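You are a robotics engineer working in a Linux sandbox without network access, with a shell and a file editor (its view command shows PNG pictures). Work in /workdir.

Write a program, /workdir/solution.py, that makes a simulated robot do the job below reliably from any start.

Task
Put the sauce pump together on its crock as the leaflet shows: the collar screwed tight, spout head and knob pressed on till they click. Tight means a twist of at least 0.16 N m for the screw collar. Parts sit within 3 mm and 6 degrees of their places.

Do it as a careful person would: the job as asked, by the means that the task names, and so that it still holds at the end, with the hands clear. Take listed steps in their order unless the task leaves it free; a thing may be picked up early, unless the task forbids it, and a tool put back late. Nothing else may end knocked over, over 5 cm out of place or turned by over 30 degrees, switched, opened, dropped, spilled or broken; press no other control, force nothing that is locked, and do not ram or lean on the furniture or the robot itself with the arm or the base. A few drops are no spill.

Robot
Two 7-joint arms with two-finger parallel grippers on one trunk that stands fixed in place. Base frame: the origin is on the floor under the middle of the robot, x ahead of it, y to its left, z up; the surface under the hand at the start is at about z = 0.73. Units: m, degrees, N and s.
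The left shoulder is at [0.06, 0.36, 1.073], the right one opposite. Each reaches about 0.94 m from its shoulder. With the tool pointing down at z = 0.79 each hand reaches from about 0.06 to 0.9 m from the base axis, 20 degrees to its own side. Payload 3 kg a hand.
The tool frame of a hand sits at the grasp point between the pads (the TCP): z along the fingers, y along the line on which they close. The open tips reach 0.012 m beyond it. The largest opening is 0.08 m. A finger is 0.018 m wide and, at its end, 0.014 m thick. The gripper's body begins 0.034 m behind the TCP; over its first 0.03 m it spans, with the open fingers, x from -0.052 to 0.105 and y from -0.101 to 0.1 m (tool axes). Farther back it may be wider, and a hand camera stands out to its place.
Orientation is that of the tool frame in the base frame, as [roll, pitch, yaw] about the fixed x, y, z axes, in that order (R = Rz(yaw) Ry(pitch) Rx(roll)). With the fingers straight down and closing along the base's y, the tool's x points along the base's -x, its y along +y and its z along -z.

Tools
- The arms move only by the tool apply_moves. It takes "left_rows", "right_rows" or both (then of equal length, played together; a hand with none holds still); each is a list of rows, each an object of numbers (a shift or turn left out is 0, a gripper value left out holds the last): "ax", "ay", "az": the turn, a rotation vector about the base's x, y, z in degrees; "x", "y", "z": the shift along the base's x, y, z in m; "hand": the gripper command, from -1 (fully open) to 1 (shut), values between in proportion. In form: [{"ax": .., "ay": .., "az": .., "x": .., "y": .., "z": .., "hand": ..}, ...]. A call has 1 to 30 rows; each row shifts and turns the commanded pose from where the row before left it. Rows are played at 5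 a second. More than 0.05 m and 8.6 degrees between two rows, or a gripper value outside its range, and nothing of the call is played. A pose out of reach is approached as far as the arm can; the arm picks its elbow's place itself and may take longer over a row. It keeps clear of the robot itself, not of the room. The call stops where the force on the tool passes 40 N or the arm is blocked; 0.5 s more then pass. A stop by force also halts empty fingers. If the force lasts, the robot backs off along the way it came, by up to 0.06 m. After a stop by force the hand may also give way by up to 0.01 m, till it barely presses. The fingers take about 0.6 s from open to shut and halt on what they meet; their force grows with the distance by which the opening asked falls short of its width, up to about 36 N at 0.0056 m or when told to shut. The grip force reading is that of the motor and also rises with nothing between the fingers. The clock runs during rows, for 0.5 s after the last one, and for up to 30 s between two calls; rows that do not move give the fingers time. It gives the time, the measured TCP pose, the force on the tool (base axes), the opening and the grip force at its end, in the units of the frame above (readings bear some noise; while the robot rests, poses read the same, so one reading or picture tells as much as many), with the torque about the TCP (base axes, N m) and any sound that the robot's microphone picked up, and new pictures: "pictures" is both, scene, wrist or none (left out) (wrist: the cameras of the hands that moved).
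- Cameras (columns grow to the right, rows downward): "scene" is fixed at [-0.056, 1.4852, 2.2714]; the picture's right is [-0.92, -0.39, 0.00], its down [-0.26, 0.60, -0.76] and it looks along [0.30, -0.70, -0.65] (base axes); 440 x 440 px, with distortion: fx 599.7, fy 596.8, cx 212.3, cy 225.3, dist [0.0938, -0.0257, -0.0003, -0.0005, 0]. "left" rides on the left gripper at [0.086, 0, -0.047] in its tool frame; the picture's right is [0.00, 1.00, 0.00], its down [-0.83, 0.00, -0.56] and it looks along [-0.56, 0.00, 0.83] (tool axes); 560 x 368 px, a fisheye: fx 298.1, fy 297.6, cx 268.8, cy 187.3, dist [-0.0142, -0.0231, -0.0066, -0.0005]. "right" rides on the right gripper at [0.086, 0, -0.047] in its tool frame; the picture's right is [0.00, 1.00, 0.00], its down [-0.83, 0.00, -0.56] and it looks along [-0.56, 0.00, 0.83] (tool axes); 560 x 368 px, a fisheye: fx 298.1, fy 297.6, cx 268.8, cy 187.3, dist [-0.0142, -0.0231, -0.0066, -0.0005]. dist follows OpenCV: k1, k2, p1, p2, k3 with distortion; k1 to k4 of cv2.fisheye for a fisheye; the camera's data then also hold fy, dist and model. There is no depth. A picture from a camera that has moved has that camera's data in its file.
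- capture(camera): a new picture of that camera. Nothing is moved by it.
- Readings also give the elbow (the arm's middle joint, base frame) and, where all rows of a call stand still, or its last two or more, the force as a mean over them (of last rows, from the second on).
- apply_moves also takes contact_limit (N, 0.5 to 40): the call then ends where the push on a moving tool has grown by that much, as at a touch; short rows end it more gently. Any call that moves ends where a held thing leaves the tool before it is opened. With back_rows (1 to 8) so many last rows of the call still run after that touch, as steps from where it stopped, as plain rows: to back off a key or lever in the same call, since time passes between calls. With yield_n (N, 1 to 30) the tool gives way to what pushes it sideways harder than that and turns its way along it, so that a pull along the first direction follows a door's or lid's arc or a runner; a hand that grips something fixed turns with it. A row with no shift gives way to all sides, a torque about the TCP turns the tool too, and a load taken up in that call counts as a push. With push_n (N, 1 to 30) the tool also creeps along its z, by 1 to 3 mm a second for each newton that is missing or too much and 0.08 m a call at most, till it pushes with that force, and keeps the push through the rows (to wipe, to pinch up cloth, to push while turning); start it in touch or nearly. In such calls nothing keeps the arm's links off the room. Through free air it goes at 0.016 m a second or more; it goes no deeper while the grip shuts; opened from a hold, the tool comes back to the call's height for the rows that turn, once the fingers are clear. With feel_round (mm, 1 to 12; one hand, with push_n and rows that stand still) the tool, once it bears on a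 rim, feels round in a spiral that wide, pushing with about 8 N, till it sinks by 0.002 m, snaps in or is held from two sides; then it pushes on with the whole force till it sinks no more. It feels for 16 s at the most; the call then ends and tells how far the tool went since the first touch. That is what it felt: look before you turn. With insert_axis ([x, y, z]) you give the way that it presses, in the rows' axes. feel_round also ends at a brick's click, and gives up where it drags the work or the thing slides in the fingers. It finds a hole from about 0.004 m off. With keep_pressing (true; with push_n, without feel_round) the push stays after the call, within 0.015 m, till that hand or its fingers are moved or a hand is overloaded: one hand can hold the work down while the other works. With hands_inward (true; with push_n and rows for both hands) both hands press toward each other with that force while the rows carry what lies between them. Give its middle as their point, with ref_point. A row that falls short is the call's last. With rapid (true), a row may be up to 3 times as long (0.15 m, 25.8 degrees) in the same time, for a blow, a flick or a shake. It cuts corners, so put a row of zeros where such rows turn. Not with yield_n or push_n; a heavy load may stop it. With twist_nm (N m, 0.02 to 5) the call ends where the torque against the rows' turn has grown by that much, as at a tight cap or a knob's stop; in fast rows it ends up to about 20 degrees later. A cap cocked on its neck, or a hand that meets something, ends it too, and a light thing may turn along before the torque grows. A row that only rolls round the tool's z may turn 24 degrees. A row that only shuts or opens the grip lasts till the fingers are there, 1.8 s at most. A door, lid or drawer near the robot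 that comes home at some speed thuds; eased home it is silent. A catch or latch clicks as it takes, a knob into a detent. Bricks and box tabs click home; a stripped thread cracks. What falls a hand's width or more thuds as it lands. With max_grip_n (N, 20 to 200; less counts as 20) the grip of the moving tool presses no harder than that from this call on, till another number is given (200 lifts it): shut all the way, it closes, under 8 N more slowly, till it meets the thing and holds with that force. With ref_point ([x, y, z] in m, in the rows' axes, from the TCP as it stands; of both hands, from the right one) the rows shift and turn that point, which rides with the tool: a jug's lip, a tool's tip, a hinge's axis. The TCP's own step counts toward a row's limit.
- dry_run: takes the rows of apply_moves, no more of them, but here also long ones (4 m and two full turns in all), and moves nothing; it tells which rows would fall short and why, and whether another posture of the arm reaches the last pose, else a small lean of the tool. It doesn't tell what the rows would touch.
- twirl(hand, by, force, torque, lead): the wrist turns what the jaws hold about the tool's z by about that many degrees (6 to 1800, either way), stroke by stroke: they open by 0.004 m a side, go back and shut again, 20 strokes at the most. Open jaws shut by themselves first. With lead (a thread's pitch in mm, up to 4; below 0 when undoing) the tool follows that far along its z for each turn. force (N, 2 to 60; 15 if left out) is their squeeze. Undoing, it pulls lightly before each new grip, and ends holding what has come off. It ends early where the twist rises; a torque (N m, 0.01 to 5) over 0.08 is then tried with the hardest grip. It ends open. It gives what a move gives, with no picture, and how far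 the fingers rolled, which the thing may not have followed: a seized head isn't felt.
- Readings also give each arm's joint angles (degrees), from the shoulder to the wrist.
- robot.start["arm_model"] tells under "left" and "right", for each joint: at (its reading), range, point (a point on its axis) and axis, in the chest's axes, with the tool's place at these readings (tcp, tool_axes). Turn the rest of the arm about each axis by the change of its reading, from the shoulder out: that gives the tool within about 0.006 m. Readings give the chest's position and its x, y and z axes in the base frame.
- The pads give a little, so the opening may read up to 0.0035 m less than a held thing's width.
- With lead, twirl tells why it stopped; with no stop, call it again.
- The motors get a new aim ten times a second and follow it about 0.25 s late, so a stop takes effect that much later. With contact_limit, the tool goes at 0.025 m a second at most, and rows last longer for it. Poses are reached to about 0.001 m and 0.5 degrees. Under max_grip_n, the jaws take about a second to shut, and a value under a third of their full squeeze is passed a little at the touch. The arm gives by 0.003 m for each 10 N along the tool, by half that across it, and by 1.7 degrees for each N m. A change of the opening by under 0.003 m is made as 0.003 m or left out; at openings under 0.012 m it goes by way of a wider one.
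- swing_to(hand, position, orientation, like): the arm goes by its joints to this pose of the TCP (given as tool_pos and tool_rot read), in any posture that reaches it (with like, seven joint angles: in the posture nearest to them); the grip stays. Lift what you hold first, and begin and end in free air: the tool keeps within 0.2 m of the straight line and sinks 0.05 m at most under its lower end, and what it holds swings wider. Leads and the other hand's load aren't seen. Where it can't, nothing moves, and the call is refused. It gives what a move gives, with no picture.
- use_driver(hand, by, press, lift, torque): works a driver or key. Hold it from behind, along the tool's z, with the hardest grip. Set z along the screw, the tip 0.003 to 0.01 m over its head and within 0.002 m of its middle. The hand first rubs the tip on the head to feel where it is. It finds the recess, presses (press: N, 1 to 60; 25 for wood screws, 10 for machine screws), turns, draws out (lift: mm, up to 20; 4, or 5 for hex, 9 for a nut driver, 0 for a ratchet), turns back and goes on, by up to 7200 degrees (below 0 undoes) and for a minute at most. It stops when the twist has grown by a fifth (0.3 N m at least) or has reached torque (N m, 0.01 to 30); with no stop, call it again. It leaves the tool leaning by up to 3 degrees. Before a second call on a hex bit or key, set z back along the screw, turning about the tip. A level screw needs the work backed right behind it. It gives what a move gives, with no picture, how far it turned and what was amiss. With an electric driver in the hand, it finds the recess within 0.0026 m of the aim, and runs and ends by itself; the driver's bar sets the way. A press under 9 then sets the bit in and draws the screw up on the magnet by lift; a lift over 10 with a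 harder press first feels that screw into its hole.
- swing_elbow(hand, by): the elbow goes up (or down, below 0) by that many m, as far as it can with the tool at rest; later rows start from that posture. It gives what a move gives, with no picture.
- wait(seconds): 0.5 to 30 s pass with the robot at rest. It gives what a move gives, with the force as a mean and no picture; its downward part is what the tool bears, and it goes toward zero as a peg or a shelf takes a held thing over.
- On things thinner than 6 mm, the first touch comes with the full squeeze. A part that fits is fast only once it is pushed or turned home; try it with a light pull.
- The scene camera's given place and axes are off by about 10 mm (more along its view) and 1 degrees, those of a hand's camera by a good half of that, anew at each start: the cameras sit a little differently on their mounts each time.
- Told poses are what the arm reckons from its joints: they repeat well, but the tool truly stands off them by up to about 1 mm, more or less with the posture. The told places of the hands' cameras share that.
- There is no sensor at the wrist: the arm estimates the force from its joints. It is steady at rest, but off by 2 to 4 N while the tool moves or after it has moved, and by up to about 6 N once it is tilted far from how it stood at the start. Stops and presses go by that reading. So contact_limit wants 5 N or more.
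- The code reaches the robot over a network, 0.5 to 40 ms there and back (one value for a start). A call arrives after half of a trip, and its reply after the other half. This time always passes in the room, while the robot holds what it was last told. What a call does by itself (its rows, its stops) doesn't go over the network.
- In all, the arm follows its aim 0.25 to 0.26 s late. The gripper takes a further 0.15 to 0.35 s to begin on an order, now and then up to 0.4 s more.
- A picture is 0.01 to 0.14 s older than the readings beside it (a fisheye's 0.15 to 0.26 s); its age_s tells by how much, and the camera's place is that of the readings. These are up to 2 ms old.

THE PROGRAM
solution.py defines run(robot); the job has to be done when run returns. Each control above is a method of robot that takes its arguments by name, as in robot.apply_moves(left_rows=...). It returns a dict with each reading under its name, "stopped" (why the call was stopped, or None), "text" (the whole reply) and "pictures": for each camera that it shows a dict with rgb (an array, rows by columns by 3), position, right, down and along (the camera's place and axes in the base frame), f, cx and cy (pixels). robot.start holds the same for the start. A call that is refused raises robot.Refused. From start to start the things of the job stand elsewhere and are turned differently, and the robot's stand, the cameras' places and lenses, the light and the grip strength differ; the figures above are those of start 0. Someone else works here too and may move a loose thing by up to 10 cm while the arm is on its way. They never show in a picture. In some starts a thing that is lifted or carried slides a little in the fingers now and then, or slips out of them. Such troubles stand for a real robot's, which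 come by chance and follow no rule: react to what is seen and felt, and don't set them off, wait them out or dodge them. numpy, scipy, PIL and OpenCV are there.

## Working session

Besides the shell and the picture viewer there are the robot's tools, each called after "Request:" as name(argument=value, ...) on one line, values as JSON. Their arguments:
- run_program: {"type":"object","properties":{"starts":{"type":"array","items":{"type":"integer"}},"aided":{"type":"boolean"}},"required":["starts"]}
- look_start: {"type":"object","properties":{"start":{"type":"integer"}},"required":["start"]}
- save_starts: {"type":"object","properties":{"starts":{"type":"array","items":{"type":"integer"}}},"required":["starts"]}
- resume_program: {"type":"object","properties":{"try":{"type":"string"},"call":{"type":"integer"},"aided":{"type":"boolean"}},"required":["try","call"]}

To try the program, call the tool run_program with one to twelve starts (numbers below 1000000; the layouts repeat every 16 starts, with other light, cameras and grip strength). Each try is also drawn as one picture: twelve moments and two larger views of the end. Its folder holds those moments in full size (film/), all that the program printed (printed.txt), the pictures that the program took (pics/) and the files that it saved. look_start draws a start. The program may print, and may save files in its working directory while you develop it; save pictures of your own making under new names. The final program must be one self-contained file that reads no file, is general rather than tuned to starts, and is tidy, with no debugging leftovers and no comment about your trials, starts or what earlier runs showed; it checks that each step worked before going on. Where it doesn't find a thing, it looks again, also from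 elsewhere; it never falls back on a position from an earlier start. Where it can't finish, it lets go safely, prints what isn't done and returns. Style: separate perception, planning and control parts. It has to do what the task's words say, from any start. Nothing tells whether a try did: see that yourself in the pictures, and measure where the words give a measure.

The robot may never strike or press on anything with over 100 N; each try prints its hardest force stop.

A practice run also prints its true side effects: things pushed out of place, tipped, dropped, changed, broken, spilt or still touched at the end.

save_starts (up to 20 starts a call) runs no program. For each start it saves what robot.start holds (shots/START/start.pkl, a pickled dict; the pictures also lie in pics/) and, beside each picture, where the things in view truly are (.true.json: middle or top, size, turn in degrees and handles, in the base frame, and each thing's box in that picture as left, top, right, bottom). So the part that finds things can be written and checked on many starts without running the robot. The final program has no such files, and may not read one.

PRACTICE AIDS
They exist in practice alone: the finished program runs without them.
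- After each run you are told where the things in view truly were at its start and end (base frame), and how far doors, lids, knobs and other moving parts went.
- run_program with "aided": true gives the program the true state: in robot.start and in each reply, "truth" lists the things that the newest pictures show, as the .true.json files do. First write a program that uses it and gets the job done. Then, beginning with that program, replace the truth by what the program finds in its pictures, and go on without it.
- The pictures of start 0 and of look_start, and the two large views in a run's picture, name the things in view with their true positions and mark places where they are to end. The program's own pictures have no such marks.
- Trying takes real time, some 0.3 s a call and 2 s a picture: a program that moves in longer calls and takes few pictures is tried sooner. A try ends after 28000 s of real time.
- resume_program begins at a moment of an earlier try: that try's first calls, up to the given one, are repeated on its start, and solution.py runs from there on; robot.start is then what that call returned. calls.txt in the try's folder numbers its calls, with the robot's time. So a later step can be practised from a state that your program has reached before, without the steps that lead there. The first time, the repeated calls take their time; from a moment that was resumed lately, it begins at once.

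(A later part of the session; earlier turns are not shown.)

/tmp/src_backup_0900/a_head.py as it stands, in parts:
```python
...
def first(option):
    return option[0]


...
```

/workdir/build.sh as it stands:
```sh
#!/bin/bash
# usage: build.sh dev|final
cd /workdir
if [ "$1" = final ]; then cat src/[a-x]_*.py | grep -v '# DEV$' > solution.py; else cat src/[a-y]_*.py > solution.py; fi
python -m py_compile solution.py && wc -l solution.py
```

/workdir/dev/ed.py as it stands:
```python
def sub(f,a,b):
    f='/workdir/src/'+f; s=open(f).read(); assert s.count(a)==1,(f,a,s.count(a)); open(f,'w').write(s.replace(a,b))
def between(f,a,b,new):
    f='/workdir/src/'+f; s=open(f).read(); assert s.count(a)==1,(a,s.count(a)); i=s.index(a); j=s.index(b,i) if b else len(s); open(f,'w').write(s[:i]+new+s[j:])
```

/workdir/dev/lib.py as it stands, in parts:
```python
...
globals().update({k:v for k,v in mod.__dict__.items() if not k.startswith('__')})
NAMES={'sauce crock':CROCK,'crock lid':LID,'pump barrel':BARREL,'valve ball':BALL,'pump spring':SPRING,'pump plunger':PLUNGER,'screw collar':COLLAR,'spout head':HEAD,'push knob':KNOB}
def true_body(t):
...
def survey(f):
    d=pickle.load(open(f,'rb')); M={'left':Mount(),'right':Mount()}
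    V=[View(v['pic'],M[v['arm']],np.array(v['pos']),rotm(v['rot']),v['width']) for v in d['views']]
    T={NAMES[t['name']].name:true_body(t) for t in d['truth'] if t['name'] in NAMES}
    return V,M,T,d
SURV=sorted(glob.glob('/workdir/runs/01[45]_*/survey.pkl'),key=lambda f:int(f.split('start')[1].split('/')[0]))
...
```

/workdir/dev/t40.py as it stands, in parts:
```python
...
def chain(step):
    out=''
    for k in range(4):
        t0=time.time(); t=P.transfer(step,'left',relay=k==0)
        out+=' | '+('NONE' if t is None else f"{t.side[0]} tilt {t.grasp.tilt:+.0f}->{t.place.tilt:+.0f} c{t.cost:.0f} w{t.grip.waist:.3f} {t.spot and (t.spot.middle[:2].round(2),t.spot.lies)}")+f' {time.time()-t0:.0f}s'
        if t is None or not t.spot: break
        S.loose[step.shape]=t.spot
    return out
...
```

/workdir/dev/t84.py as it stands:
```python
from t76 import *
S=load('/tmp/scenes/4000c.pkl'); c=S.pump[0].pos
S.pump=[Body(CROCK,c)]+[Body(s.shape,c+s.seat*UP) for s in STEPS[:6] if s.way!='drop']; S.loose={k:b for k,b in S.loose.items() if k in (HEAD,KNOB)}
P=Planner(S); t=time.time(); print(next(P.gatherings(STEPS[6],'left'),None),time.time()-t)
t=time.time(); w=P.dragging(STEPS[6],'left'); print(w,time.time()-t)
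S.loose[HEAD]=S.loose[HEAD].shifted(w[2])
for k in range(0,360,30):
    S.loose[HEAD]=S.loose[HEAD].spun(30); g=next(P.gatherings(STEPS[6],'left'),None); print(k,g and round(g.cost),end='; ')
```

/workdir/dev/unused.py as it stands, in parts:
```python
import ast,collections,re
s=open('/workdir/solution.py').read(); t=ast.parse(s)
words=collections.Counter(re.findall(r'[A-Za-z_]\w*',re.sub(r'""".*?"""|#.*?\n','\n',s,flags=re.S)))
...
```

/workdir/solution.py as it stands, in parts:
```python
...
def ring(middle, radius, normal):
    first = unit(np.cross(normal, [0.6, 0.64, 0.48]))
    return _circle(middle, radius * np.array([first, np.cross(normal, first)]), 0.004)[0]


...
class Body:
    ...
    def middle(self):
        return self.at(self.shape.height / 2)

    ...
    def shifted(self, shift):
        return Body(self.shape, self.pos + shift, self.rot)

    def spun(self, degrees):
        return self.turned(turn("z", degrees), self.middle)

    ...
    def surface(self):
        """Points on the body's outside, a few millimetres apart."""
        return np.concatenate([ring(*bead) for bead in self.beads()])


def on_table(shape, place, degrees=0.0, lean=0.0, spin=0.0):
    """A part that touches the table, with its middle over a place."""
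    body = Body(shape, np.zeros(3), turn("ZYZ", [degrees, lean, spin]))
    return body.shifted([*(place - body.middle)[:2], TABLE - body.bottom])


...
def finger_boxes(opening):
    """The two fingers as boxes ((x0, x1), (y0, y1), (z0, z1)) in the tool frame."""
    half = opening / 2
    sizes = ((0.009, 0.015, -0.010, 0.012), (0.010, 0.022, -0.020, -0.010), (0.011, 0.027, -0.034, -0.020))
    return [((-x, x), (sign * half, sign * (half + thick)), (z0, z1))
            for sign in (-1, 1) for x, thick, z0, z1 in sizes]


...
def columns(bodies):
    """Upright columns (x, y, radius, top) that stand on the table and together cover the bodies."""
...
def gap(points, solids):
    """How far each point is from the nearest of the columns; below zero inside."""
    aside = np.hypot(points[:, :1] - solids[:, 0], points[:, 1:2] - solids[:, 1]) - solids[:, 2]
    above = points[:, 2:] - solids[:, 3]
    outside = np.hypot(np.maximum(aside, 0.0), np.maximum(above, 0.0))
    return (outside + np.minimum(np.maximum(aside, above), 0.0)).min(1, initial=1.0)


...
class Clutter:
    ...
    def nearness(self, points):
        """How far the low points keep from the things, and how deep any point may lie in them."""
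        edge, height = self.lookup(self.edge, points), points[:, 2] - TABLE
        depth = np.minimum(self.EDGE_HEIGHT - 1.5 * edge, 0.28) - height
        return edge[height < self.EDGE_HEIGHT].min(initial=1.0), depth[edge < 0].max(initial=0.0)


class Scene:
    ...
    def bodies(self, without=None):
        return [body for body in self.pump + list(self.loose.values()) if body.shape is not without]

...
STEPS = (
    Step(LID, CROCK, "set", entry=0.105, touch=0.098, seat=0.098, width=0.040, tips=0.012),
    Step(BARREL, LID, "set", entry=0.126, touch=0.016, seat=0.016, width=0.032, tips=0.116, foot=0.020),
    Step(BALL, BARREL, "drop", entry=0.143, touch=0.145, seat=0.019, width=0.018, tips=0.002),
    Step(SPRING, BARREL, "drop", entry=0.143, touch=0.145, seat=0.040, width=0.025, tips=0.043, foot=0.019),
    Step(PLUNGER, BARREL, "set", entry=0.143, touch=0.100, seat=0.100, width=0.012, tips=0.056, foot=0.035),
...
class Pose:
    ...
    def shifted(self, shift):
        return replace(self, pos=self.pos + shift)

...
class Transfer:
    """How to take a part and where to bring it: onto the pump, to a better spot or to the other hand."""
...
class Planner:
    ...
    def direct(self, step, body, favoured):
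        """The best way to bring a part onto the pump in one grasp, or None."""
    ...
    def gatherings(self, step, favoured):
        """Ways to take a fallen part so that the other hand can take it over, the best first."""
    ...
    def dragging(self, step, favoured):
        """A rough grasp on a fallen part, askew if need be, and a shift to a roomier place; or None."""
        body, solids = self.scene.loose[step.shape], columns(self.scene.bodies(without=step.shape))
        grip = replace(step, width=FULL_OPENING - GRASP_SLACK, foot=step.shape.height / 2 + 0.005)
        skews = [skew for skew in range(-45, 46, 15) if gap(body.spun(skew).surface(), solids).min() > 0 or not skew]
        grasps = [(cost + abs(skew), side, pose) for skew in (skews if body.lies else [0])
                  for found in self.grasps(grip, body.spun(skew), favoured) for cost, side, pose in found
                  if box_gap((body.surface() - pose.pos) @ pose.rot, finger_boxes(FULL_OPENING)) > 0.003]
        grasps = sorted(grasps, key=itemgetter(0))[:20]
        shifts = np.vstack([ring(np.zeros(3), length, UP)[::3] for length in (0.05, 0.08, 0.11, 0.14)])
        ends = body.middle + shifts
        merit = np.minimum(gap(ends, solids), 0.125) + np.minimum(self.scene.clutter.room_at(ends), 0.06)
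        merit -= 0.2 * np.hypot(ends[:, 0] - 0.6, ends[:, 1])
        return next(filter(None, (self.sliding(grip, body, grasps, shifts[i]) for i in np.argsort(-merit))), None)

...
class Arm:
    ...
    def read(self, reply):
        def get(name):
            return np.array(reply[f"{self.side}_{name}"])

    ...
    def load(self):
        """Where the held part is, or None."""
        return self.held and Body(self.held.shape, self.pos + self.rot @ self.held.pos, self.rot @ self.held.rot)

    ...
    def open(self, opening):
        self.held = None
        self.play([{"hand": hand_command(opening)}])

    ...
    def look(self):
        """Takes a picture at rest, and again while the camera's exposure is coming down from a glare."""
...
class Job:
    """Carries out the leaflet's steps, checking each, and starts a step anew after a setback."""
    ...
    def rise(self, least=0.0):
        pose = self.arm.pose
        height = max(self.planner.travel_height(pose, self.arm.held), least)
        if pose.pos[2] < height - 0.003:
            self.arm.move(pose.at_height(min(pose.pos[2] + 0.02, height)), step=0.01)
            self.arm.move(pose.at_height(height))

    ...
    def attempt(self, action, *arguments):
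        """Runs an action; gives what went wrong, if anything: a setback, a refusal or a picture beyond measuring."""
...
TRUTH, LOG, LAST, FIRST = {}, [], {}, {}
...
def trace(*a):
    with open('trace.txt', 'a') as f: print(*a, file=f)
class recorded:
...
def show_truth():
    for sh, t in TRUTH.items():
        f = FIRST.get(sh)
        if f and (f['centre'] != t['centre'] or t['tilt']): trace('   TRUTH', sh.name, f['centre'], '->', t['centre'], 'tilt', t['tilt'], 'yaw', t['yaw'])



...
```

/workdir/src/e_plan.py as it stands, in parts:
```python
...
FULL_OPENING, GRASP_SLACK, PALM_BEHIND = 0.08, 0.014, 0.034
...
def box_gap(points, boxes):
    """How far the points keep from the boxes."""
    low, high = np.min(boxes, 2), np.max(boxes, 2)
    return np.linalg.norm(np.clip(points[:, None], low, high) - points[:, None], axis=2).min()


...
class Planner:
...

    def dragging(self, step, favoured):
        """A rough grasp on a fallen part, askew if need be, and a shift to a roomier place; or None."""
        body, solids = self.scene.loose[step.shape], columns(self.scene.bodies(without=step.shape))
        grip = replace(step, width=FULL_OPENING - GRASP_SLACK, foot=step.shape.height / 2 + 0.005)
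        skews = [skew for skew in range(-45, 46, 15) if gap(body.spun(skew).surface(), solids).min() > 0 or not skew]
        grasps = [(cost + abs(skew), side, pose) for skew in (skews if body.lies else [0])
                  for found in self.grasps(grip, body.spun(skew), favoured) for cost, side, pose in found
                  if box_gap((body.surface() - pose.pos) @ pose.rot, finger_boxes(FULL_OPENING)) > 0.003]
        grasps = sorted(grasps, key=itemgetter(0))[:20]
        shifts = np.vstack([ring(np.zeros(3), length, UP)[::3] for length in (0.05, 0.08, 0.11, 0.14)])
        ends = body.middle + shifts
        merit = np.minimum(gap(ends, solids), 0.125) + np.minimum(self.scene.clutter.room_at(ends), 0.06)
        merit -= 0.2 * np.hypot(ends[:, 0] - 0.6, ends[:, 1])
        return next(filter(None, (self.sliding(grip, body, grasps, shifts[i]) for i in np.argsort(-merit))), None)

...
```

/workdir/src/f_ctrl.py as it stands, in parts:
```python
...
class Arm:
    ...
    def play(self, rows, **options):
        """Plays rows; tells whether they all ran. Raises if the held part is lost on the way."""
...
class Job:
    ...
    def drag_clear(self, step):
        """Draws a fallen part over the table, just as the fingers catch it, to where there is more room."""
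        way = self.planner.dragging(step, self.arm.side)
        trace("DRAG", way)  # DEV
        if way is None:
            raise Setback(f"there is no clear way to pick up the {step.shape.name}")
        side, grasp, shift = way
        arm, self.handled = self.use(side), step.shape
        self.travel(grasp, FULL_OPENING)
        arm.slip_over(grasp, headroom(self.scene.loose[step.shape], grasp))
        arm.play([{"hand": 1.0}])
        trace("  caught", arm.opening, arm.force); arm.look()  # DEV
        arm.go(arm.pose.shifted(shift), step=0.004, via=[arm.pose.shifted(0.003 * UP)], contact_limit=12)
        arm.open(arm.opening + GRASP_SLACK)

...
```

```bash
cd /workdir; rm -rf /tmp/victim_*; ./build.sh dev; sed -i 's/grasps = \[(cost + abs(skew), side, pose)/grasps = [(cost - abs(skew), side, pose)/' solution.py; cat dev/z_topple.py >> solution.py; cat >> solution.py <<'EOF'


def run(robot):
    robot = recorded(robot); job = Job(robot)
    job.survey()
    c = job.scene.pump[0].pos
    table = PICKS
    step = STEPS[min(table, key=lambda k: np.hypot(c[0] - k[0], c[1] - k[1]))[2]]
    job.attempt(job.take, job.planner.direct(step, job.scene.loose[step.shape], 'right'))
    job.attempt(job.recover, None)
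    body = job.scene.loose[step.shape]
    trace("BEFORE", step.shape.name, body.middle.round(3), round(body.lean), round(body.heading))
    if body.fallen:
        job.attempt(job.drag_clear, step); robot.capture(camera="scene"); show_truth()
        job.attempt(job.recover, None)
        body = job.scene.loose[step.shape]
        trace("AFTER", step.shape.name, body.middle.round(3), round(body.lean), round(body.heading), body.fallen and bool(next(job.planner.gatherings(step, 'left'), None)))
EOF
cd dev; python - <<'EOF'
from lib import *
P=[]
want={1:1,2:3,3:4,4:5,5:6,6:6}
for f in SURV:
    n=int(f.split('start')[1].split('/')[0])
    if n in want and n not in [p[3] for p in P]:
        d=pickle.load(open(f,'rb')); t=[t for t in d['truth'] if t['name']=='sauce crock'][0]; P.append((t['centre'][0],t['centre'][1],want[n],n))
print(P); s=open('/workdir/solution.py').read().replace('table = PICKS','table = '+repr(P)); open('/workdir/solution.py','w').write(s)
EOF
cd ..; python -m py_compile solution.py; grep -c "cost - abs(skew)" solution.py
```

```text
2215 solution.py
[(0.696, 0.151, 1, 1), (0.761, 0.058, 3, 2), (0.742, 0.069, 4, 3), (0.771, 0.049, 5, 4), (0.742, -0.022, 6, 5), (0.685, 0.118, 6, 6)]
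1
```

Request:
run_program(starts=[1,2,3,4,5,6], aided=true)

```text
start 1: the program crashed; ended at 52 s after 26 calls; force stops 0; side effects: none; picture: runs/058_start1/film.png
truly, at the start (base frame, m): sauce crock middle [0.696, 0.151, 0.782], turned 68.0 degrees; crock lid middle [0.557, 0.255, 0.744], turned 0.0 degrees; pump barrel middle [0.713, 0.034, 0.794], turned 87.0 degrees; valve ball middle [0.666, -0.113, 0.739], turned 160.0 degrees; pump spring middle [0.577, -0.2, 0.76], turned 42.0 degrees; pump plunger middle [0.566, 0.077, 0.774], turned -84.0 degrees; screw collar middle [0.537, 0.142, 0.747], turned 12.0 degrees; spout head middle [0.811, 0.024, 0.747], turned -123.0 degrees; push knob middle [0.827, 0.216, 0.74], turned -122.0 degrees; large tier middle [0.61, -0.297, 0.743], turned -90.0 degrees; crank grip middle [0.65, 0.425, 0.752], turned -90.0 degrees; small parts board middle [0.6, -0.087, 0.742], turned -90.0 degrees; fountain basin middle [0.78, -0.282, 0.745], turned -90.0 degrees; crank nut middle [0.72, 0.425, 0.741], turned -90.0 degrees; tier spacer middle [0.59, -0.427, 0.738], turned -90.0 degrees; churn crank middle [0.6, 0.535, 0.753], turned -90.0 degrees
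truly, at the end (base frame, m): sauce crock middle [0.696, 0.151, 0.782], turned 68.0 degrees; crock lid middle [0.557, 0.255, 0.744], turned 0.0 degrees; pump barrel middle [0.713, 0.034, 0.794], turned 87.0 degrees; valve ball middle [0.666, -0.113, 0.739], turned 160.0 degrees; pump spring middle [0.577, -0.2, 0.76], turned 42.0 degrees; pump plunger middle [0.566, 0.077, 0.774], turned -84.0 degrees; screw collar middle [0.537, 0.142, 0.747], turned 12.0 degrees; spout head middle [0.811, 0.024, 0.747], turned -123.0 degrees; push knob middle [0.827, 0.216, 0.74], turned -122.0 degrees; small parts board middle [0.6, -0.087, 0.742], turned -90.0 degrees; leaflet middle [0.987, 0.045, 0.863], turned -91.0 degrees; large tier middle [0.61, -0.297, 0.743], turned -90.0 degrees; fountain basin middle [0.78, -0.282, 0.745], turned -90.0 degrees; churn crank middle [0.6, 0.535, 0.753], turned -90.0 degrees; crank grip middle [0.65, 0.425, 0.752], turned -90.0 degrees
Traceback (most recent call last):
  File "solution.py", line 2250, in run
    job.attempt(job.take, job.planner.direct(step, job.scene.loose[step.shape], 'right'))
                          ~~~~~~~~~~~~~~~~~~^^^^^^^^^^^^^^^^^^^^^^^^^^^^^^^^^^^^^^^^^^^^
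  File "solution.py", line 1271, in direct
    placings[key] = self.fitting(side, step, in_tool(body, pose.pos, pose.rot))
                    ~~~~~~~~~~~~^^^^^^^^^^^^^^^^^^^^^^^^^^^^^^^^^^^^^^^^^^^^^^^
  File "solution.py", line 1259, in fitting
    place = self.scene.fitted(step.guide).pos * [1, 1, 0] + (TABLE + release_height(step, held)) * UP
            ~~~~~~~~~~~~~~~~~^^^^^^^^^^^^
  File "solution.py", line 826, in fitted
    return next(body for body in self.pump if body.shape is shape)
StopIteration

start 2: the program crashed; ended at 51 s after 26 calls; force stops 0; side effects: none; picture: runs/058_start2/film.png
truly, at the start (base frame, m): sauce crock middle [0.761, 0.058, 0.782], turned 141.0 degrees; crock lid middle [0.77, 0.22, 0.744], turned -114.0 degrees; pump barrel middle [0.845, -0.075, 0.794], turned 61.0 degrees; valve ball middle [0.56, 0.072, 0.739], turned -13.0 degrees; pump spring middle [0.67, -0.105, 0.76], turned 134.0 degrees; pump plunger middle [0.786, -0.19, 0.774], turned 71.0 degrees; screw collar middle [0.582, 0.177, 0.747], turned -108.0 degrees; spout head middle [0.729, -0.149, 0.747], turned 172.0 degrees; push knob middle [0.559, -0.015, 0.74], turned 25.0 degrees; small parts board middle [0.6, -0.137, 0.742], turned -90.0 degrees; large tier middle [0.61, -0.347, 0.743], turned -90.0 degrees; crank grip middle [0.65, 0.375, 0.752], turned -90.0 degrees; crank nut middle [0.72, 0.375, 0.741], turned -90.0 degrees; tier spacer middle [0.59, -0.477, 0.738], turned -90.0 degrees; fountain basin middle [0.78, -0.332, 0.745], turned -90.0 degrees
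truly, at the end (base frame, m): sauce crock middle [0.761, 0.058, 0.782], turned 141.0 degrees; crock lid middle [0.77, 0.22, 0.744], turned -114.0 degrees; pump barrel middle [0.845, -0.075, 0.794], turned 61.0 degrees; valve ball middle [0.56, 0.072, 0.739], turned -13.0 degrees; pump spring middle [0.67, -0.105, 0.76], turned 134.0 degrees; pump plunger middle [0.786, -0.19, 0.774], turned 71.0 degrees; screw collar middle [0.582, 0.177, 0.747], turned -108.0 degrees; spout head middle [0.729, -0.149, 0.747], turned 172.0 degrees; push knob middle [0.559, -0.015, 0.74], turned 25.0 degrees; small parts board middle [0.6, -0.137, 0.742], turned -90.0 degrees; leaflet middle [1.001, 0.022, 0.863], turned -91.0 degrees; churn crank middle [0.6, 0.485, 0.753], turned -90.0 degrees; large tier middle [0.61, -0.347, 0.743], turned -90.0 degrees; fountain basin middle [0.78, -0.332, 0.745], turned -90.0 degrees; crank grip middle [0.65, 0.375, 0.752], turned -90.0 degrees
Traceback (most recent call last):
  File "solution.py", line 2250, in run
    job.attempt(job.take, job.planner.direct(step, job.scene.loose[step.shape], 'right'))
                          ~~~~~~~~~~~~~~~~~~^^^^^^^^^^^^^^^^^^^^^^^^^^^^^^^^^^^^^^^^^^^^
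  File "solution.py", line 1271, in direct
    placings[key] = self.fitting(side, step, in_tool(body, pose.pos, pose.rot))
                    ~~~~~~~~~~~~^^^^^^^^^^^^^^^^^^^^^^^^^^^^^^^^^^^^^^^^^^^^^^^
  File "solution.py", line 1259, in fitting
    place = self.scene.fitted(step.guide).pos * [1, 1, 0] + (TABLE + release_height(step, held)) * UP
            ~~~~~~~~~~~~~~~~~^^^^^^^^^^^^
  File "solution.py", line 826, in fitted
    return next(body for body in self.pump if body.shape is shape)
StopIteration

start 3: the program crashed; ended at 52 s after 27 calls; force stops 0; side effects: none; picture: runs/058_start3/film.png
truly, at the start (base frame, m): sauce crock middle [0.742, 0.069, 0.782], turned 72.0 degrees; crock lid middle [0.703, 0.211, 0.744], turned 90.0 degrees; pump barrel middle [0.494, -0.055, 0.794], turned -47.0 degrees; valve ball middle [0.722, -0.182, 0.739], turned -113.0 degrees; pump spring middle [0.561, -0.071, 0.76], turned -33.0 degrees; pump plunger middle [0.615, -0.049, 0.774], turned -135.0 degrees; screw collar middle [0.53, 0.107, 0.747], turned -96.0 degrees; spout head middle [0.736, -0.075, 0.747], turned 156.0 degrees; push knob middle [0.513, 0.014, 0.74], turned -74.0 degrees; crank grip middle [0.6, 0.325, 0.752], turned -90.0 degrees; crank nut middle [0.67, 0.325, 0.741], turned -90.0 degrees; small parts board middle [0.55, -0.187, 0.742], turned -90.0 degrees; churn crank middle [0.55, 0.435, 0.753], turned -90.0 degrees; fountain basin middle [0.73, -0.382, 0.745], turned -90.0 degrees; can lid middle [0.65, 0.43, 0.743], turned -90.0 degrees; large tier middle [0.56, -0.397, 0.743], turned -90.0 degrees
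truly, at the end (base frame, m): sauce crock middle [0.742, 0.069, 0.782], turned 72.0 degrees; crock lid middle [0.703, 0.211, 0.744], turned 90.0 degrees; pump barrel middle [0.494, -0.055, 0.794], turned -47.0 degrees; valve ball middle [0.722, -0.182, 0.739], turned -113.0 degrees; pump spring middle [0.561, -0.071, 0.76], turned -33.0 degrees; pump plunger middle [0.615, -0.049, 0.774], turned -135.0 degrees; screw collar middle [0.53, 0.107, 0.747], turned -96.0 degrees; spout head middle [0.736, -0.075, 0.747], turned 156.0 degrees; push knob middle [0.513, 0.014, 0.74], turned -74.0 degrees; small parts board middle [0.55, -0.187, 0.742], turned -90.0 degrees; leaflet middle [0.947, -0.042, 0.863], turned -91.0 degrees; churn crank middle [0.55, 0.435, 0.753], turned -90.0 degrees; crank grip middle [0.6, 0.325, 0.752], turned -90.0 degrees; crank nut middle [0.67, 0.325, 0.741], turned -90.0 degrees; can lid middle [0.65, 0.43, 0.743], turned -90.0 degrees; churn bridge middle [0.65, 0.54, 0.737], turned 0.0 degrees
Traceback (most recent call last):
  File "solution.py", line 2250, in run
    job.attempt(job.take, job.planner.direct(step, job.scene.loose[step.shape], 'right'))
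                          ~~~~~~~~~~~~~~~~~~^^^^^^^^^^^^^^^^^^^^^^^^^^^^^^^^^^^^^^^^^^^^
  File "solution.py", line 1271, in direct
    placings[key] = self.fitting(side, step, in_tool(body, pose.pos, pose.rot))
                    ~~~~~~~~~~~~^^^^^^^^^^^^^^^^^^^^^^^^^^^^^^^^^^^^^^^^^^^^^^^
  File "solution.py", line 1259, in fitting
    place = self.scene.fitted(step.guide).pos * [1, 1, 0] + (TABLE + release_height(step, held)) * UP
            ~~~~~~~~~~~~~~~~~^^^^^^^^^^^^
  File "solution.py", line 826, in fitted
    return next(body for body in self.pump if body.shape is shape)
StopIteration

start 4: the program crashed; ended at 52 s after 26 calls; force stops 0; side effects: none; picture: runs/058_start4/film.png
truly, at the start (base frame, m): sauce crock middle [0.771, 0.049, 0.782], turned -94.0 degrees; crock lid middle [0.739, 0.22, 0.744], turned 179.0 degrees; pump barrel middle [0.627, 0.016, 0.794], turned -49.0 degrees; valve ball middle [0.547, 0.209, 0.739], turned 166.0 degrees; pump spring middle [0.673, 0.085, 0.76], turned -51.0 degrees; pump plunger middle [0.601, 0.087, 0.774], turned 45.0 degrees; screw collar middle [0.607, 0.254, 0.747], turned 103.0 degrees; spout head middle [0.766, -0.087, 0.747], turned -59.0 degrees; push knob middle [0.639, 0.324, 0.74], turned 13.0 degrees; small parts board middle [0.6, -0.088, 0.742], turned -90.0 degrees; large tier middle [0.61, -0.297, 0.743], turned -90.0 degrees; fountain basin middle [0.78, -0.283, 0.745], turned -90.0 degrees; tier spacer middle [0.59, -0.428, 0.738], turned -90.0 degrees; crank grip middle [0.65, 0.425, 0.752], turned -90.0 degrees; fountain base middle [0.74, -0.467, 0.772], turned -90.0 degrees; leaflet middle [0.976, 0.004, 0.863], turned -89.0 degrees
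truly, at the end (base frame, m): sauce crock middle [0.771, 0.049, 0.782], turned -94.0 degrees; crock lid middle [0.739, 0.22, 0.744], turned 179.0 degrees; pump barrel middle [0.627, 0.016, 0.794], turned -49.0 degrees; valve ball middle [0.547, 0.209, 0.739], turned 166.0 degrees; pump spring middle [0.673, 0.085, 0.76], turned -51.0 degrees; pump plunger middle [0.601, 0.087, 0.774], turned 45.0 degrees; screw collar middle [0.607, 0.254, 0.747], turned 103.0 degrees; spout head middle [0.766, -0.087, 0.747], turned -59.0 degrees; push knob middle [0.639, 0.324, 0.74], turned 13.0 degrees; small parts board middle [0.6, -0.088, 0.742], turned -90.0 degrees; leaflet middle [0.976, 0.004, 0.863], turned -89.0 degrees; large tier middle [0.61, -0.297, 0.743], turned -90.0 degrees; fountain basin middle [0.78, -0.283, 0.745], turned -90.0 degrees; churn crank middle [0.6, 0.535, 0.753], turned -90.0 degrees; crank grip middle [0.65, 0.425, 0.752], turned -90.0 degrees
Traceback (most recent call last):
  File "solution.py", line 2250, in run
    job.attempt(job.take, job.planner.direct(step, job.scene.loose[step.shape], 'right'))
                          ~~~~~~~~~~~~~~~~~~^^^^^^^^^^^^^^^^^^^^^^^^^^^^^^^^^^^^^^^^^^^^
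  File "solution.py", line 1271, in direct
    placings[key] = self.fitting(side, step, in_tool(body, pose.pos, pose.rot))
                    ~~~~~~~~~~~~^^^^^^^^^^^^^^^^^^^^^^^^^^^^^^^^^^^^^^^^^^^^^^^
  File "solution.py", line 1259, in fitting
    place = self.scene.fitted(step.guide).pos * [1, 1, 0] + (TABLE + release_height(step, held)) * UP
            ~~~~~~~~~~~~~~~~~^^^^^^^^^^^^
  File "solution.py", line 826, in fitted
    return next(body for body in self.pump if body.shape is shape)
StopIteration

start 5: the program crashed; ended at 50 s after 26 calls; force stops 0; side effects: none; picture: runs/058_start5/film.png
truly, at the start (base frame, m): sauce crock middle [0.742, -0.022, 0.782], turned 8.0 degrees; crock lid middle [0.737, 0.139, 0.744], turned -42.0 degrees; pump barrel middle [0.518, -0.061, 0.794], turned -3.0 degrees; valve ball middle [0.489, -0.157, 0.739], turned 159.0 degrees; pump spring middle [0.519, 0.057, 0.76], turned 143.0 degrees; pump plunger middle [0.776, -0.164, 0.774], turned -110.0 degrees; screw collar middle [0.619, 0.15, 0.747], turned -92.0 degrees; spout head middle [0.607, -0.035, 0.747], turned -98.0 degrees; push knob middle [0.502, 0.144, 0.74], turned -43.0 degrees; crank grip middle [0.6, 0.325, 0.752], turned -90.0 degrees; crank nut middle [0.67, 0.325, 0.741], turned -90.0 degrees; small parts board middle [0.55, -0.188, 0.742], turned -90.0 degrees; can lid middle [0.65, 0.43, 0.743], turned -90.0 degrees; churn crank middle [0.55, 0.435, 0.753], turned -90.0 degrees; large tier middle [0.56, -0.397, 0.743], turned -90.0 degrees; churn bridge middle [0.65, 0.54, 0.737], turned 0.0 degrees
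truly, at the end (base frame, m): sauce crock middle [0.742, -0.022, 0.782], turned 8.0 degrees; crock lid middle [0.737, 0.139, 0.744], turned -42.0 degrees; pump barrel middle [0.518, -0.061, 0.794], turned -3.0 degrees; valve ball middle [0.489, -0.157, 0.739], turned 159.0 degrees; pump spring middle [0.519, 0.057, 0.76], turned 143.0 degrees; pump plunger middle [0.776, -0.164, 0.774], turned -110.0 degrees; screw collar middle [0.619, 0.15, 0.747], turned -92.0 degrees; spout head middle [0.607, -0.035, 0.747], turned -98.0 degrees; push knob middle [0.502, 0.144, 0.74], turned -43.0 degrees; small parts board middle [0.55, -0.188, 0.742], turned -90.0 degrees; leaflet middle [0.945, -0.068, 0.863], turned -91.0 degrees; churn crank middle [0.55, 0.435, 0.753], turned -90.0 degrees; crank grip middle [0.6, 0.325, 0.752], turned -90.0 degrees; crank nut middle [0.67, 0.325, 0.741], turned -90.0 degrees; can lid middle [0.65, 0.43, 0.743], turned -90.0 degrees; churn bridge middle [0.65, 0.54, 0.737], turned 0.0 degrees
Traceback (most recent call last):
  File "solution.py", line 2250, in run
    job.attempt(job.take, job.planner.direct(step, job.scene.loose[step.shape], 'right'))
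                          ~~~~~~~~~~~~~~~~~~^^^^^^^^^^^^^^^^^^^^^^^^^^^^^^^^^^^^^^^^^^^^
  File "solution.py", line 1271, in direct
    placings[key] = self.fitting(side, step, in_tool(body, pose.pos, pose.rot))
                    ~~~~~~~~~~~~^^^^^^^^^^^^^^^^^^^^^^^^^^^^^^^^^^^^^^^^^^^^^^^
  File "solution.py", line 1259, in fitting
    place = self.scene.fitted(step.guide).pos * [1, 1, 0] + (TABLE + release_height(step, held)) * UP
            ~~~~~~~~~~~~~~~~~^^^^^^^^^^^^
  File "solution.py", line 826, in fitted
    return next(body for body in self.pump if body.shape is shape)
StopIteration

start 6: the program crashed; ended at 51 s after 26 calls; force stops 0; side effects: none; picture: runs/058_start6/film.png
truly, at the start (base frame, m): sauce crock middle [0.685, 0.118, 0.782], turned -87.0 degrees; crock lid middle [0.744, 0.286, 0.744], turned 138.0 degrees; pump barrel middle [0.78, -0.005, 0.794], turned 28.0 degrees; valve ball middle [0.723, -0.085, 0.739], turned 23.0 degrees; pump spring middle [0.795, 0.091, 0.76], turned -124.0 degrees; pump plunger middle [0.789, 0.157, 0.774], turned 131.0 degrees; screw collar middle [0.606, 0.29, 0.747], turned 76.0 degrees; spout head middle [0.578, 0.166, 0.747], turned 178.0 degrees; push knob middle [0.51, 0.197, 0.74], turned 64.0 degrees; large tier middle [0.56, -0.247, 0.743], turned -90.0 degrees; small parts board middle [0.55, -0.037, 0.742], turned -90.0 degrees; fountain basin middle [0.73, -0.232, 0.745], turned -90.0 degrees; crank grip middle [0.6, 0.475, 0.752], turned -90.0 degrees; tier spacer middle [0.54, -0.377, 0.738], turned -90.0 degrees; fountain base middle [0.69, -0.417, 0.772], turned -90.0 degrees; crank nut middle [0.67, 0.475, 0.741], turned -90.0 degrees
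truly, at the end (base frame, m): sauce crock middle [0.685, 0.118, 0.782], turned -87.0 degrees; crock lid middle [0.744, 0.286, 0.744], turned 138.0 degrees; pump barrel middle [0.78, -0.005, 0.794], turned 28.0 degrees; valve ball middle [0.723, -0.085, 0.739], turned 23.0 degrees; pump spring middle [0.795, 0.091, 0.76], turned -124.0 degrees; pump plunger middle [0.789, 0.157, 0.774], turned 131.0 degrees; screw collar middle [0.606, 0.29, 0.747], turned 76.0 degrees; spout head middle [0.578, 0.166, 0.747], turned 178.0 degrees; push knob middle [0.51, 0.197, 0.74], turned 64.0 degrees; small parts board middle [0.55, -0.037, 0.742], turned -90.0 degrees; fountain basin middle [0.73, -0.232, 0.745], turned -90.0 degrees; large tier middle [0.56, -0.247, 0.743], turned -90.0 degrees; leaflet middle [0.943, 0.139, 0.863], turned -91.0 degrees; crank grip middle [0.6, 0.475, 0.752], turned -90.0 degrees; crank nut middle [0.67, 0.475, 0.741], turned -90.0 degrees; can lid middle [0.65, 0.58, 0.743], turned -90.0 degrees
Traceback (most recent call last):
  File "solution.py", line 2250, in run
    job.attempt(job.take, job.planner.direct(step, job.scene.loose[step.shape], 'right'))
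                          ~~~~~~~~~~~~~~~~~~^^^^^^^^^^^^^^^^^^^^^^^^^^^^^^^^^^^^^^^^^^^^
  File "solution.py", line 1271, in direct
    placings[key] = self.fitting(side, step, in_tool(body, pose.pos, pose.rot))
                    ~~~~~~~~~~~~^^^^^^^^^^^^^^^^^^^^^^^^^^^^^^^^^^^^^^^^^^^^^^^
  File "solution.py", line 1259, in fitting
    place = self.scene.fitted(step.guide).pos * [1, 1, 0] + (TABLE + release_height(step, held)) * UP
            ~~~~~~~~~~~~~~~~~^^^^^^^^^^^^
  File "solution.py", line 826, in fitted
    return next(body for body in self.pump if body.shape is shape)
StopIteration
```

```bash
cd /workdir/runs; for d in 058*; do echo == $d; grep -A40 "BEFORE" $d/trace.txt | grep "BEFORE\|AFTER\|DRAG\|caught\|SETBACK\|>> call\|TRUTH" | cut -c1-220; done
```

```text
== 058_start1
== 058_start2
== 058_start3
== 058_start4
== 058_start5
== 058_start6
```

```bash
cd /workdir; ./build.sh dev; sed -i 's/grasps = \[(cost + abs(skew), side, pose)/grasps = [(cost - abs(skew), side, pose)/' solution.py; cat dev/z_topple.py >> solution.py; cat >> solution.py <<'EOF'


_find_dropped = find_dropped
def find_dropped(shape, views, others, places):
    return _find_dropped(shape, views, others, [np.array(TRUTH[shape]['centre'])])
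def new_things(*a):
    return []
def run(robot):
    robot = recorded(robot); job = Job(robot)
    job.survey()
    steps = [STEPS[i] for i in ((1, 4, 6) if job.scene.pump[0].pos[1] < 0.02 else (3, 5, 6))]
    for step in steps:
        grasps = sorted(itertools.chain(*job.planner.grasps(step, job.scene.loose[step.shape], 'right', (0, 5, -5, 10, -10))), key=itemgetter(0))
        if not grasps: continue
        cost, side, pose = grasps[0]
        job.attempt(job.take, Transfer(step, side, pose, pose, cost))
        if job.holder: job.attempt(job.set_aside)
        job.rise(0.98); robot.capture(camera="scene")
        job.scene.loose[step.shape] = on_table(step.shape, np.array(TRUTH[step.shape]['centre']))
    job.attempt(job.recover, None)
    for step in steps:
        body = job.scene.loose.get(step.shape)
        if body and body.fallen:
            trace("BEFORE", step.shape.name, body.middle.round(3), round(body.lean), round(body.heading), TRUTH[step.shape]['centre'], TRUTH[step.shape]['tilt'], TRUTH[step.shape]['yaw'])
            job.attempt(job.drag_clear, step); job.rise(0.98); robot.capture(camera="scene"); job.arm.look()
            trace("AFTER", step.shape.name, TRUTH[step.shape]['centre'], TRUTH[step.shape]['tilt'], TRUTH[step.shape]['yaw'])
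            job.scene.loose[step.shape] = body.shifted((np.array(TRUTH[step.shape]['centre']) - body.middle) * [1, 1, 0])
EOF
python -m py_compile solution.py
```

```text
2215 solution.py
```

Request:
run_program(starts=[5,3], aided=true)

```text
start 5: the program ran to its end; ended at 314 s after 148 calls; force stops 0; side effects: pump board was pushed out of place; picture: runs/059_start5/film.png
truly, at the start (base frame, m): sauce crock middle [0.742, -0.022, 0.782], turned 8.0 degrees; crock lid middle [0.737, 0.139, 0.744], turned -42.0 degrees; pump barrel middle [0.518, -0.061, 0.794], turned -3.0 degrees; valve ball middle [0.489, -0.157, 0.739], turned 159.0 degrees; pump spring middle [0.519, 0.057, 0.76], turned 143.0 degrees; pump plunger middle [0.776, -0.164, 0.774], turned -110.0 degrees; screw collar middle [0.619, 0.15, 0.747], turned -92.0 degrees; spout head middle [0.607, -0.035, 0.747], turned -98.0 degrees; push knob middle [0.502, 0.144, 0.74], turned -43.0 degrees; crank grip middle [0.6, 0.325, 0.752], turned -90.0 degrees; crank nut middle [0.67, 0.325, 0.741], turned -90.0 degrees; small parts board middle [0.55, -0.188, 0.742], turned -90.0 degrees; can lid middle [0.65, 0.43, 0.743], turned -90.0 degrees; churn crank middle [0.55, 0.435, 0.753], turned -90.0 degrees; large tier middle [0.56, -0.397, 0.743], turned -90.0 degrees; churn bridge middle [0.65, 0.54, 0.737], turned 0.0 degrees
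truly, at the end (base frame, m): sauce crock middle [0.742, -0.022, 0.782], turned 8.0 degrees; crock lid middle [0.737, 0.139, 0.744], turned -42.0 degrees; pump barrel middle [0.613, -0.101, 0.747], turned -105.0 degrees; valve ball middle [0.489, -0.157, 0.739], turned 159.0 degrees; pump spring middle [0.519, 0.057, 0.76], turned 143.0 degrees; pump plunger middle [0.771, -0.215, 0.739], turned 6.0 degrees; screw collar middle [0.619, 0.15, 0.747], turned -92.0 degrees; spout head middle [0.503, -0.017, 0.747], turned -102.0 degrees; push knob middle [0.502, 0.144, 0.74], turned -43.0 degrees; leaflet middle [0.945, -0.068, 0.863], turned -91.0 degrees; fountain basin middle [0.73, -0.383, 0.745], turned -90.0 degrees; small parts board middle [0.531, -0.235, 0.742], turned -85.0 degrees; large tier middle [0.56, -0.397, 0.743], turned -90.0 degrees; churn crank middle [0.55, 0.435, 0.753], turned -90.0 degrees; leaflet middle [0.939, -0.567, 0.863], turned -90.0 degrees; fountain base middle [0.69, -0.567, 0.772], turned -90.0 degrees
Setback: toppled on purpose
Setback: toppled on purpose
Setback: toppled on purpose

start 3: the program ran to its end; ended at 327 s after 148 calls; force stops 0; side effects: none; picture: runs/059_start3/film.png
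truly, at the start (base frame, m): sauce crock middle [0.742, 0.069, 0.782], turned 72.0 degrees; crock lid middle [0.703, 0.211, 0.744], turned 90.0 degrees; pump barrel middle [0.494, -0.055, 0.794], turned -47.0 degrees; valve ball middle [0.722, -0.182, 0.739], turned -113.0 degrees; pump spring middle [0.561, -0.071, 0.76], turned -33.0 degrees; pump plunger middle [0.615, -0.049, 0.774], turned -135.0 degrees; screw collar middle [0.53, 0.107, 0.747], turned -96.0 degrees; spout head middle [0.736, -0.075, 0.747], turned 156.0 degrees; push knob middle [0.513, 0.014, 0.74], turned -74.0 degrees; crank grip middle [0.6, 0.325, 0.752], turned -90.0 degrees; crank nut middle [0.67, 0.325, 0.741], turned -90.0 degrees; small parts board middle [0.55, -0.187, 0.742], turned -90.0 degrees; churn crank middle [0.55, 0.435, 0.753], turned -90.0 degrees; fountain basin middle [0.73, -0.382, 0.745], turned -90.0 degrees; can lid middle [0.65, 0.43, 0.743], turned -90.0 degrees; large tier middle [0.56, -0.397, 0.743], turned -90.0 degrees
truly, at the end (base frame, m): sauce crock middle [0.742, 0.069, 0.782], turned 72.0 degrees; crock lid middle [0.703, 0.211, 0.744], turned 90.0 degrees; pump barrel middle [0.494, -0.055, 0.794], turned -47.0 degrees; valve ball middle [0.722, -0.182, 0.739], turned -113.0 degrees; pump spring middle [0.591, 0.004, 0.743], turned -121.0 degrees; pump plunger middle [0.615, -0.049, 0.774], turned -135.0 degrees; screw collar middle [0.562, 0.12, 0.747], turned -45.0 degrees; spout head middle [0.731, -0.045, 0.741], turned 9.0 degrees; push knob middle [0.513, 0.014, 0.74], turned -74.0 degrees; leaflet middle [0.947, -0.042, 0.863], turned -91.0 degrees; small parts board middle [0.55, -0.187, 0.742], turned -90.0 degrees; churn crank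 middle [0.55, 0.435, 0.753], turned -90.0 degrees; fountain basin middle [0.73, -0.382, 0.745], turned -90.0 degrees; crank grip middle [0.6, 0.325, 0.752], turned -90.0 degrees; large tier middle [0.56, -0.397, 0.743], turned -90.0 degrees; can lid middle [0.65, 0.43, 0.743], turned -90.0 degrees
Setback: toppled on purpose
Setback: toppled on purpose
Setback: toppled on purpose
```

```bash
cd /workdir/runs; for d in 059*; do echo == $d; grep -A60 "BEFORE" $d/trace.txt | grep "BEFORE\|AFTER\|DRAG\|caught\|SETBACK\|>> call\|MOVED" | cut -c1-220; done
```

```text
== 059_start3
BEFORE spring [0.589 0.055 0.742] 91 -1 [0.589, 0.056, 0.743] 90 -90.0
DRAG ('right', Pose(pos=array([0.58531203, 0.05721893, 0.74748348]), yaw=np.float64(149.35224063033638), tilt=0), array([ 0.00462648, -0.0497855 ,  0.        ]))
  caught 0.024 [-1.4  2.1 -0.6]
   MOVED pump spring [0.587, 0.055, 0.743] -> [0.592, 0.007, 0.743] yaw -121.0 -121.0 call 130 tcps [0.3803, 0.4798, 1.08] [0.5904, 0.0076, 0.7488]
   >> call 134 t=None taken
AFTER spring [0.591, 0.004, 0.743] 90 -121.0
BEFORE spout head [ 0.654 -0.093  0.747] 147 -12 [0.652, -0.061, 0.741] 146 9.0
DRAG ('right', Pose(pos=array([ 0.65270837, -0.09142966,  0.75748128]), yaw=np.float64(123.49855667055942), tilt=-16), array([0.0785705, 0.0150558, 0.       ]))
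  caught 0.0396 [-1.7 -0.6  1.5]
   >> call 147 t=None taken
AFTER spout head [0.731, -0.045, 0.741] 146 9.0
== 059_start5
BEFORE barrel [ 0.592 -0.144  0.748] 89 120 [0.592, -0.142, 0.748] 88 -150.0
DRAG ('right', Pose(pos=array([ 0.59651159, -0.14505309,  0.75276068]), yaw=np.float64(-15.174755401729925), tilt=5), array([0.02955092, 0.0403329 , 0.        ]))
   MOVED small parts board [0.549, -0.188, 0.742] -> [0.531, -0.235, 0.742] yaw -89.0 -85.0 call 129 tcps [0.38, 0.48, 1.0796] [0.5964, -0.145, 0.7526]
  caught 0.0304 [0.7 0.5 0.5]
   >> call 135 t=None taken
AFTER barrel [0.613, -0.101, 0.747] 88 -105.0
BEFORE plunger [ 0.734 -0.148  0.74 ] 97 44 [0.734, -0.147, 0.74] 97 -30.0
DRAG ('right', Pose(pos=array([ 0.73348792, -0.15306228,  0.74581549]), yaw=np.float64(89.18225074237942), tilt=0), array([ 0.03859853, -0.07007248,  0.        ]))
  caught 0.011 [ 1.8 -0.2 -0.7]
   >> call 147 t=None taken
AFTER plunger [0.771, -0.215, 0.739] 97 6.0
```

```bash
cd /workdir/dev; python - <<'EOF'
from ed import *
between('e_plan.py','    def dragging(self, step, favoured):','        shifts = np.vstack([ring(','''    def rough_grasps(self, grip, body, favoured):
        """Ways to take a fallen part, askew if need be, the best first. The closing fingers swing it square."""
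        solids, grasps = columns(self.scene.bodies(without=body.shape)), []
        for skew in range(-45, 46, 15) if body.lies else [0]:
            swept = np.vstack([body.spun(share * skew).surface() for share in (0.5, 1.0)])
            if not skew or gap(swept, solids).min() > 0:
                extra = abs(skew) + 3000 * max(0.01 - self.scene.clutter.nearness(swept)[0], 0.0)
                grasps += [(cost + extra, side, pose) for found in self.grasps(grip, body.spun(skew), favoured)
                           for cost, side, pose in found
                           if box_gap((body.surface() - pose.pos) @ pose.rot, finger_boxes(FULL_OPENING)) > 0.003]
        return sorted(grasps, key=itemgetter(0))

    def dragging(self, step, favoured):
        """The arm, grasp and shift that draw a fallen part to a roomier place, or None."""
        body, solids = self.scene.loose[step.shape], columns(self.scene.bodies(without=step.shape))
        grip = replace(step, width=FULL_OPENING - GRASP_SLACK, foot=step.shape.height / 2 + 0.005)
        grasps = self.rough_grasps(grip, body, favoured)[:20]
''')
sub('f_ctrl.py','''        arm.play([{"hand": 1.0}])
        trace("  caught"''','''        arm.play([{"hand": hand} for hand in np.linspace(-0.9, 1.0, 20).tolist()])    # slowly, so as not to flick it
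        trace("  caught"''')
EOF
python t84.py; cd ..; ./build.sh final; python dev/unused.py; diff dev/final_v3.py solution.py
```

```text
None 0.49645256996154785
('left', Pose(pos=array([ 0.60172877, -0.01223638,  0.75548002]), yaw=np.float64(7.001725519489476), tilt=-16), array([-0.03859853,  0.07007248,  0.        ])) 1.4465887546539307
0 2; 30 1; 60 1; 90 2; 120 2; 150 3; 180 2; 210 1; 240 1; 270 2; 300 2; 330 3; 2119 solution.py
once: []
attr never read set()
long []
dev []
808a809
>         self.home = None        # where the crock first stood
871c872
<             self.first_views = views
---
>             self.first_views, self.home = views, self.pump[0].pos.copy()
873a875,879
>     def pump_hidden(self, view):
>         """Whether the hand and its load leave too little of the pump to be seen."""
>         pixels = view.edges_of(self.whole_pump(), 3)[1]
>         return sample(view.usable, pixels[None], cv2.INTER_NEAREST).mean() < 0.25
> 
1338a1345,1384
>     def crock_shifts(self):
>         """Shifts that leave the crock close to its place, or bring it back there if someone has moved it."""
>         nudges = [CROCK_SHIFT * turn("z", degrees)[:, 0] for degrees in (180, 150, 210, 120, 240, 90, 270, 60, 300)]
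>         back = (self.scene.home - self.scene.pump[0].pos) * [1, 1, 0]
>         return nudges + [back + nudge for nudge in [0.0] + nudges if np.linalg.norm(back) > 0.01]
> 
>     def sliding(self, grip, body, grasps, shift):
>         """The first of the grasps that can slide a body over the table clear of everything, with the shift; or None."""
>         solids = columns(self.scene.bodies(without=body.shape))
>         stages = np.linspace(shift, 0.0, 1 + int(np.linalg.norm(shift) / 0.04), endpoint=False)
>         track = np.vstack([body.shifted(stage).surface() for stage in stages])
>         if min(gap(track, solids).min(), self.scene.clutter.room_at(track).min()) < 0.008:
>             return None
>         return next(((side, pose, shift) for _, side, pose in grasps if all(np.isfinite(
>             self.strain(side, pose.shifted(stage), self.travel_height(pose))
>             + self.crowding(side, pose.shifted(stage), grip, solids, body.shifted(stage))) for stage in stages)), None)
> 
>     def rough_grasps(self, grip, body, favoured):
>         """Ways to take a fallen part, askew if need be, the best first. The closing fingers swing it square."""
>         solids, grasps = columns(self.scene.bodies(without=body.shape)), []
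>         for skew in range(-45, 46, 15) if body.lies else [0]:
>             swept = np.vstack([body.spun(share * skew).surface() for share in (0.5, 1.0)])
>             if not skew or gap(swept, solids).min() > 0:
>                 extra = abs(skew) + 3000 * max(0.01 - self.scene.clutter.nearness(swept)[0], 0.0)
>                 grasps += [(cost + extra, side, pose) for found in self.grasps(grip, body.spun(skew), favoured)
>                            for cost, side, pose in found
>                            if box_gap((body.surface() - pose.pos) @ pose.rot, finger_boxes(FULL_OPENING)) > 0.003]
>         return sorted(grasps, key=itemgetter(0))
> 
>     def dragging(self, step, favoured):
>         """The arm, grasp and shift that draw a fallen part to a roomier place, or None."""
>         body, solids = self.scene.loose[step.shape], columns(self.scene.bodies(without=step.shape))
>         grip = replace(step, width=FULL_OPENING - GRASP_SLACK, foot=step.shape.height / 2 + 0.005)
>         grasps = self.rough_grasps(grip, body, favoured)[:20]
>         shifts = np.vstack([ring(np.zeros(3), length, UP)[::3] for length in (0.05, 0.08, 0.11, 0.14)])
>         ends = body.middle + shifts
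>         merit = np.minimum(gap(ends, solids), 0.125) + np.minimum(self.scene.clutter.room_at(ends), 0.06)
>         merit -= 0.2 * np.hypot(ends[:, 0] - 0.6, ends[:, 1])
>         return next(filter(None, (self.sliding(grip, body, grasps, shifts[i]) for i in np.argsort(-merit))), None)
> 
1340c1386
<         """If the crock stands too much in the way or too far off: the arm, grasp and small shift that help most."""
---
>         """If the crock stands too much in the way or too far off: the arm, grasp and shift that help most."""
1346d1391
<         solids, clutter = columns(self.scene.loose.values()), self.scene.clutter
1348,1350c1393,1394
<         for degrees in (180, 150, 210, 120, 240, 90, 270, 60, 300):
<             shift = CROCK_SHIFT * turn("z", degrees)[:, 0]
<             later, wall = self.foresee(STEPS[0]), crock.shifted(shift).surface()
---
>         for shift in self.crock_shifts():
>             way, later = self.sliding(WALL_GRIP, crock, grasps, shift), self.foresee(STEPS[0])
1352,1355c1396
<             way = next(((side, pose, shift) for _, side, pose in grasps if np.isfinite(
<                 self.strain(side, pose.shifted(shift), self.travel_height(pose))
<                 + self.crowding(side, pose.shifted(shift), WALL_GRIP, solids, crock.shifted(shift)))), None)
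<             if way and min(gap(wall, solids).min(), clutter.room_at(wall).min()) > 0.008:
---
>             if way:
1382a1424,1428
>     def sidestep(self, side, pose):
>         """A pose beside this one, from which the camera sees past the held part what was under it."""
>         poses = [pose.shifted(0.08 * turn("z", pose.yaw + degrees)[:, 0]) for degrees in (45, -45, 0, 90, -90)]
>         return min(poses, key=lambda aside: self.strain(side, aside, aside.pos[2]))
> 
1516,1517c1562,1563
<     def close_on(self, goal, width, depth, way=UP):
<         """Slips the open fingers over a part, coming from one way, and closes them."""
---
>     def slip_over(self, goal, depth, way=UP):
>         """Slips the open fingers over a part, coming from one way."""
1520a1567,1569
> 
>     def close_on(self, goal, width, depth, way=UP):
>         self.slip_over(goal, depth, way)
1590c1639
<     TRIES = 5
---
>     TRIES = 7
1828c1877,1878
<             raise Setback(f"there is no clear way to pick up the {step.shape.name}")
---
>             self.drag_clear(step)
>             raise Setback(f"the {step.shape.name} lay too tight to be picked up")
1831a1882,1894
>     def drag_clear(self, step):
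>         """Draws a fallen part over the table, just as the fingers catch it, to where there is more room."""
>         way = self.planner.dragging(step, self.arm.side)
>         if way is None:
>             raise Setback(f"there is no clear way to pick up the {step.shape.name}")
>         side, grasp, shift = way
>         arm, self.handled = self.use(side), step.shape
>         self.travel(grasp, FULL_OPENING)
>         arm.slip_over(grasp, headroom(self.scene.loose[step.shape], grasp))
>         arm.play([{"hand": hand} for hand in np.linspace(-0.9, 1.0, 20).tolist()])    # slowly, so as not to flick it
>         arm.go(arm.pose.shifted(shift), step=0.004, via=[arm.pose.shifted(0.003 * UP)], contact_limit=12)
>         arm.open(arm.opening + GRASP_SLACK)
> 
1880c1943,1944
<         view = self.arm.look()
---
>         """Measures the held part and the pump, stepping aside for a moment if the one hides the other."""
>         arm, view, pose = self.arm, self.arm.look(), self.arm.pose
1882c1946,1952
<         self.check_pump(view)
---
>         if self.scene.pump_hidden(view):
>             self.travel(self.planner.sidestep(arm.side, pose))
>             self.check_pump(arm.look())
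>             self.travel(pose)
>             arm.go(pose, step=0.01)
>         else:
>             self.check_pump(view)
```

```bash
cd /workdir; cp solution.py dev/final_v4.py
```

```text
(no output)
```

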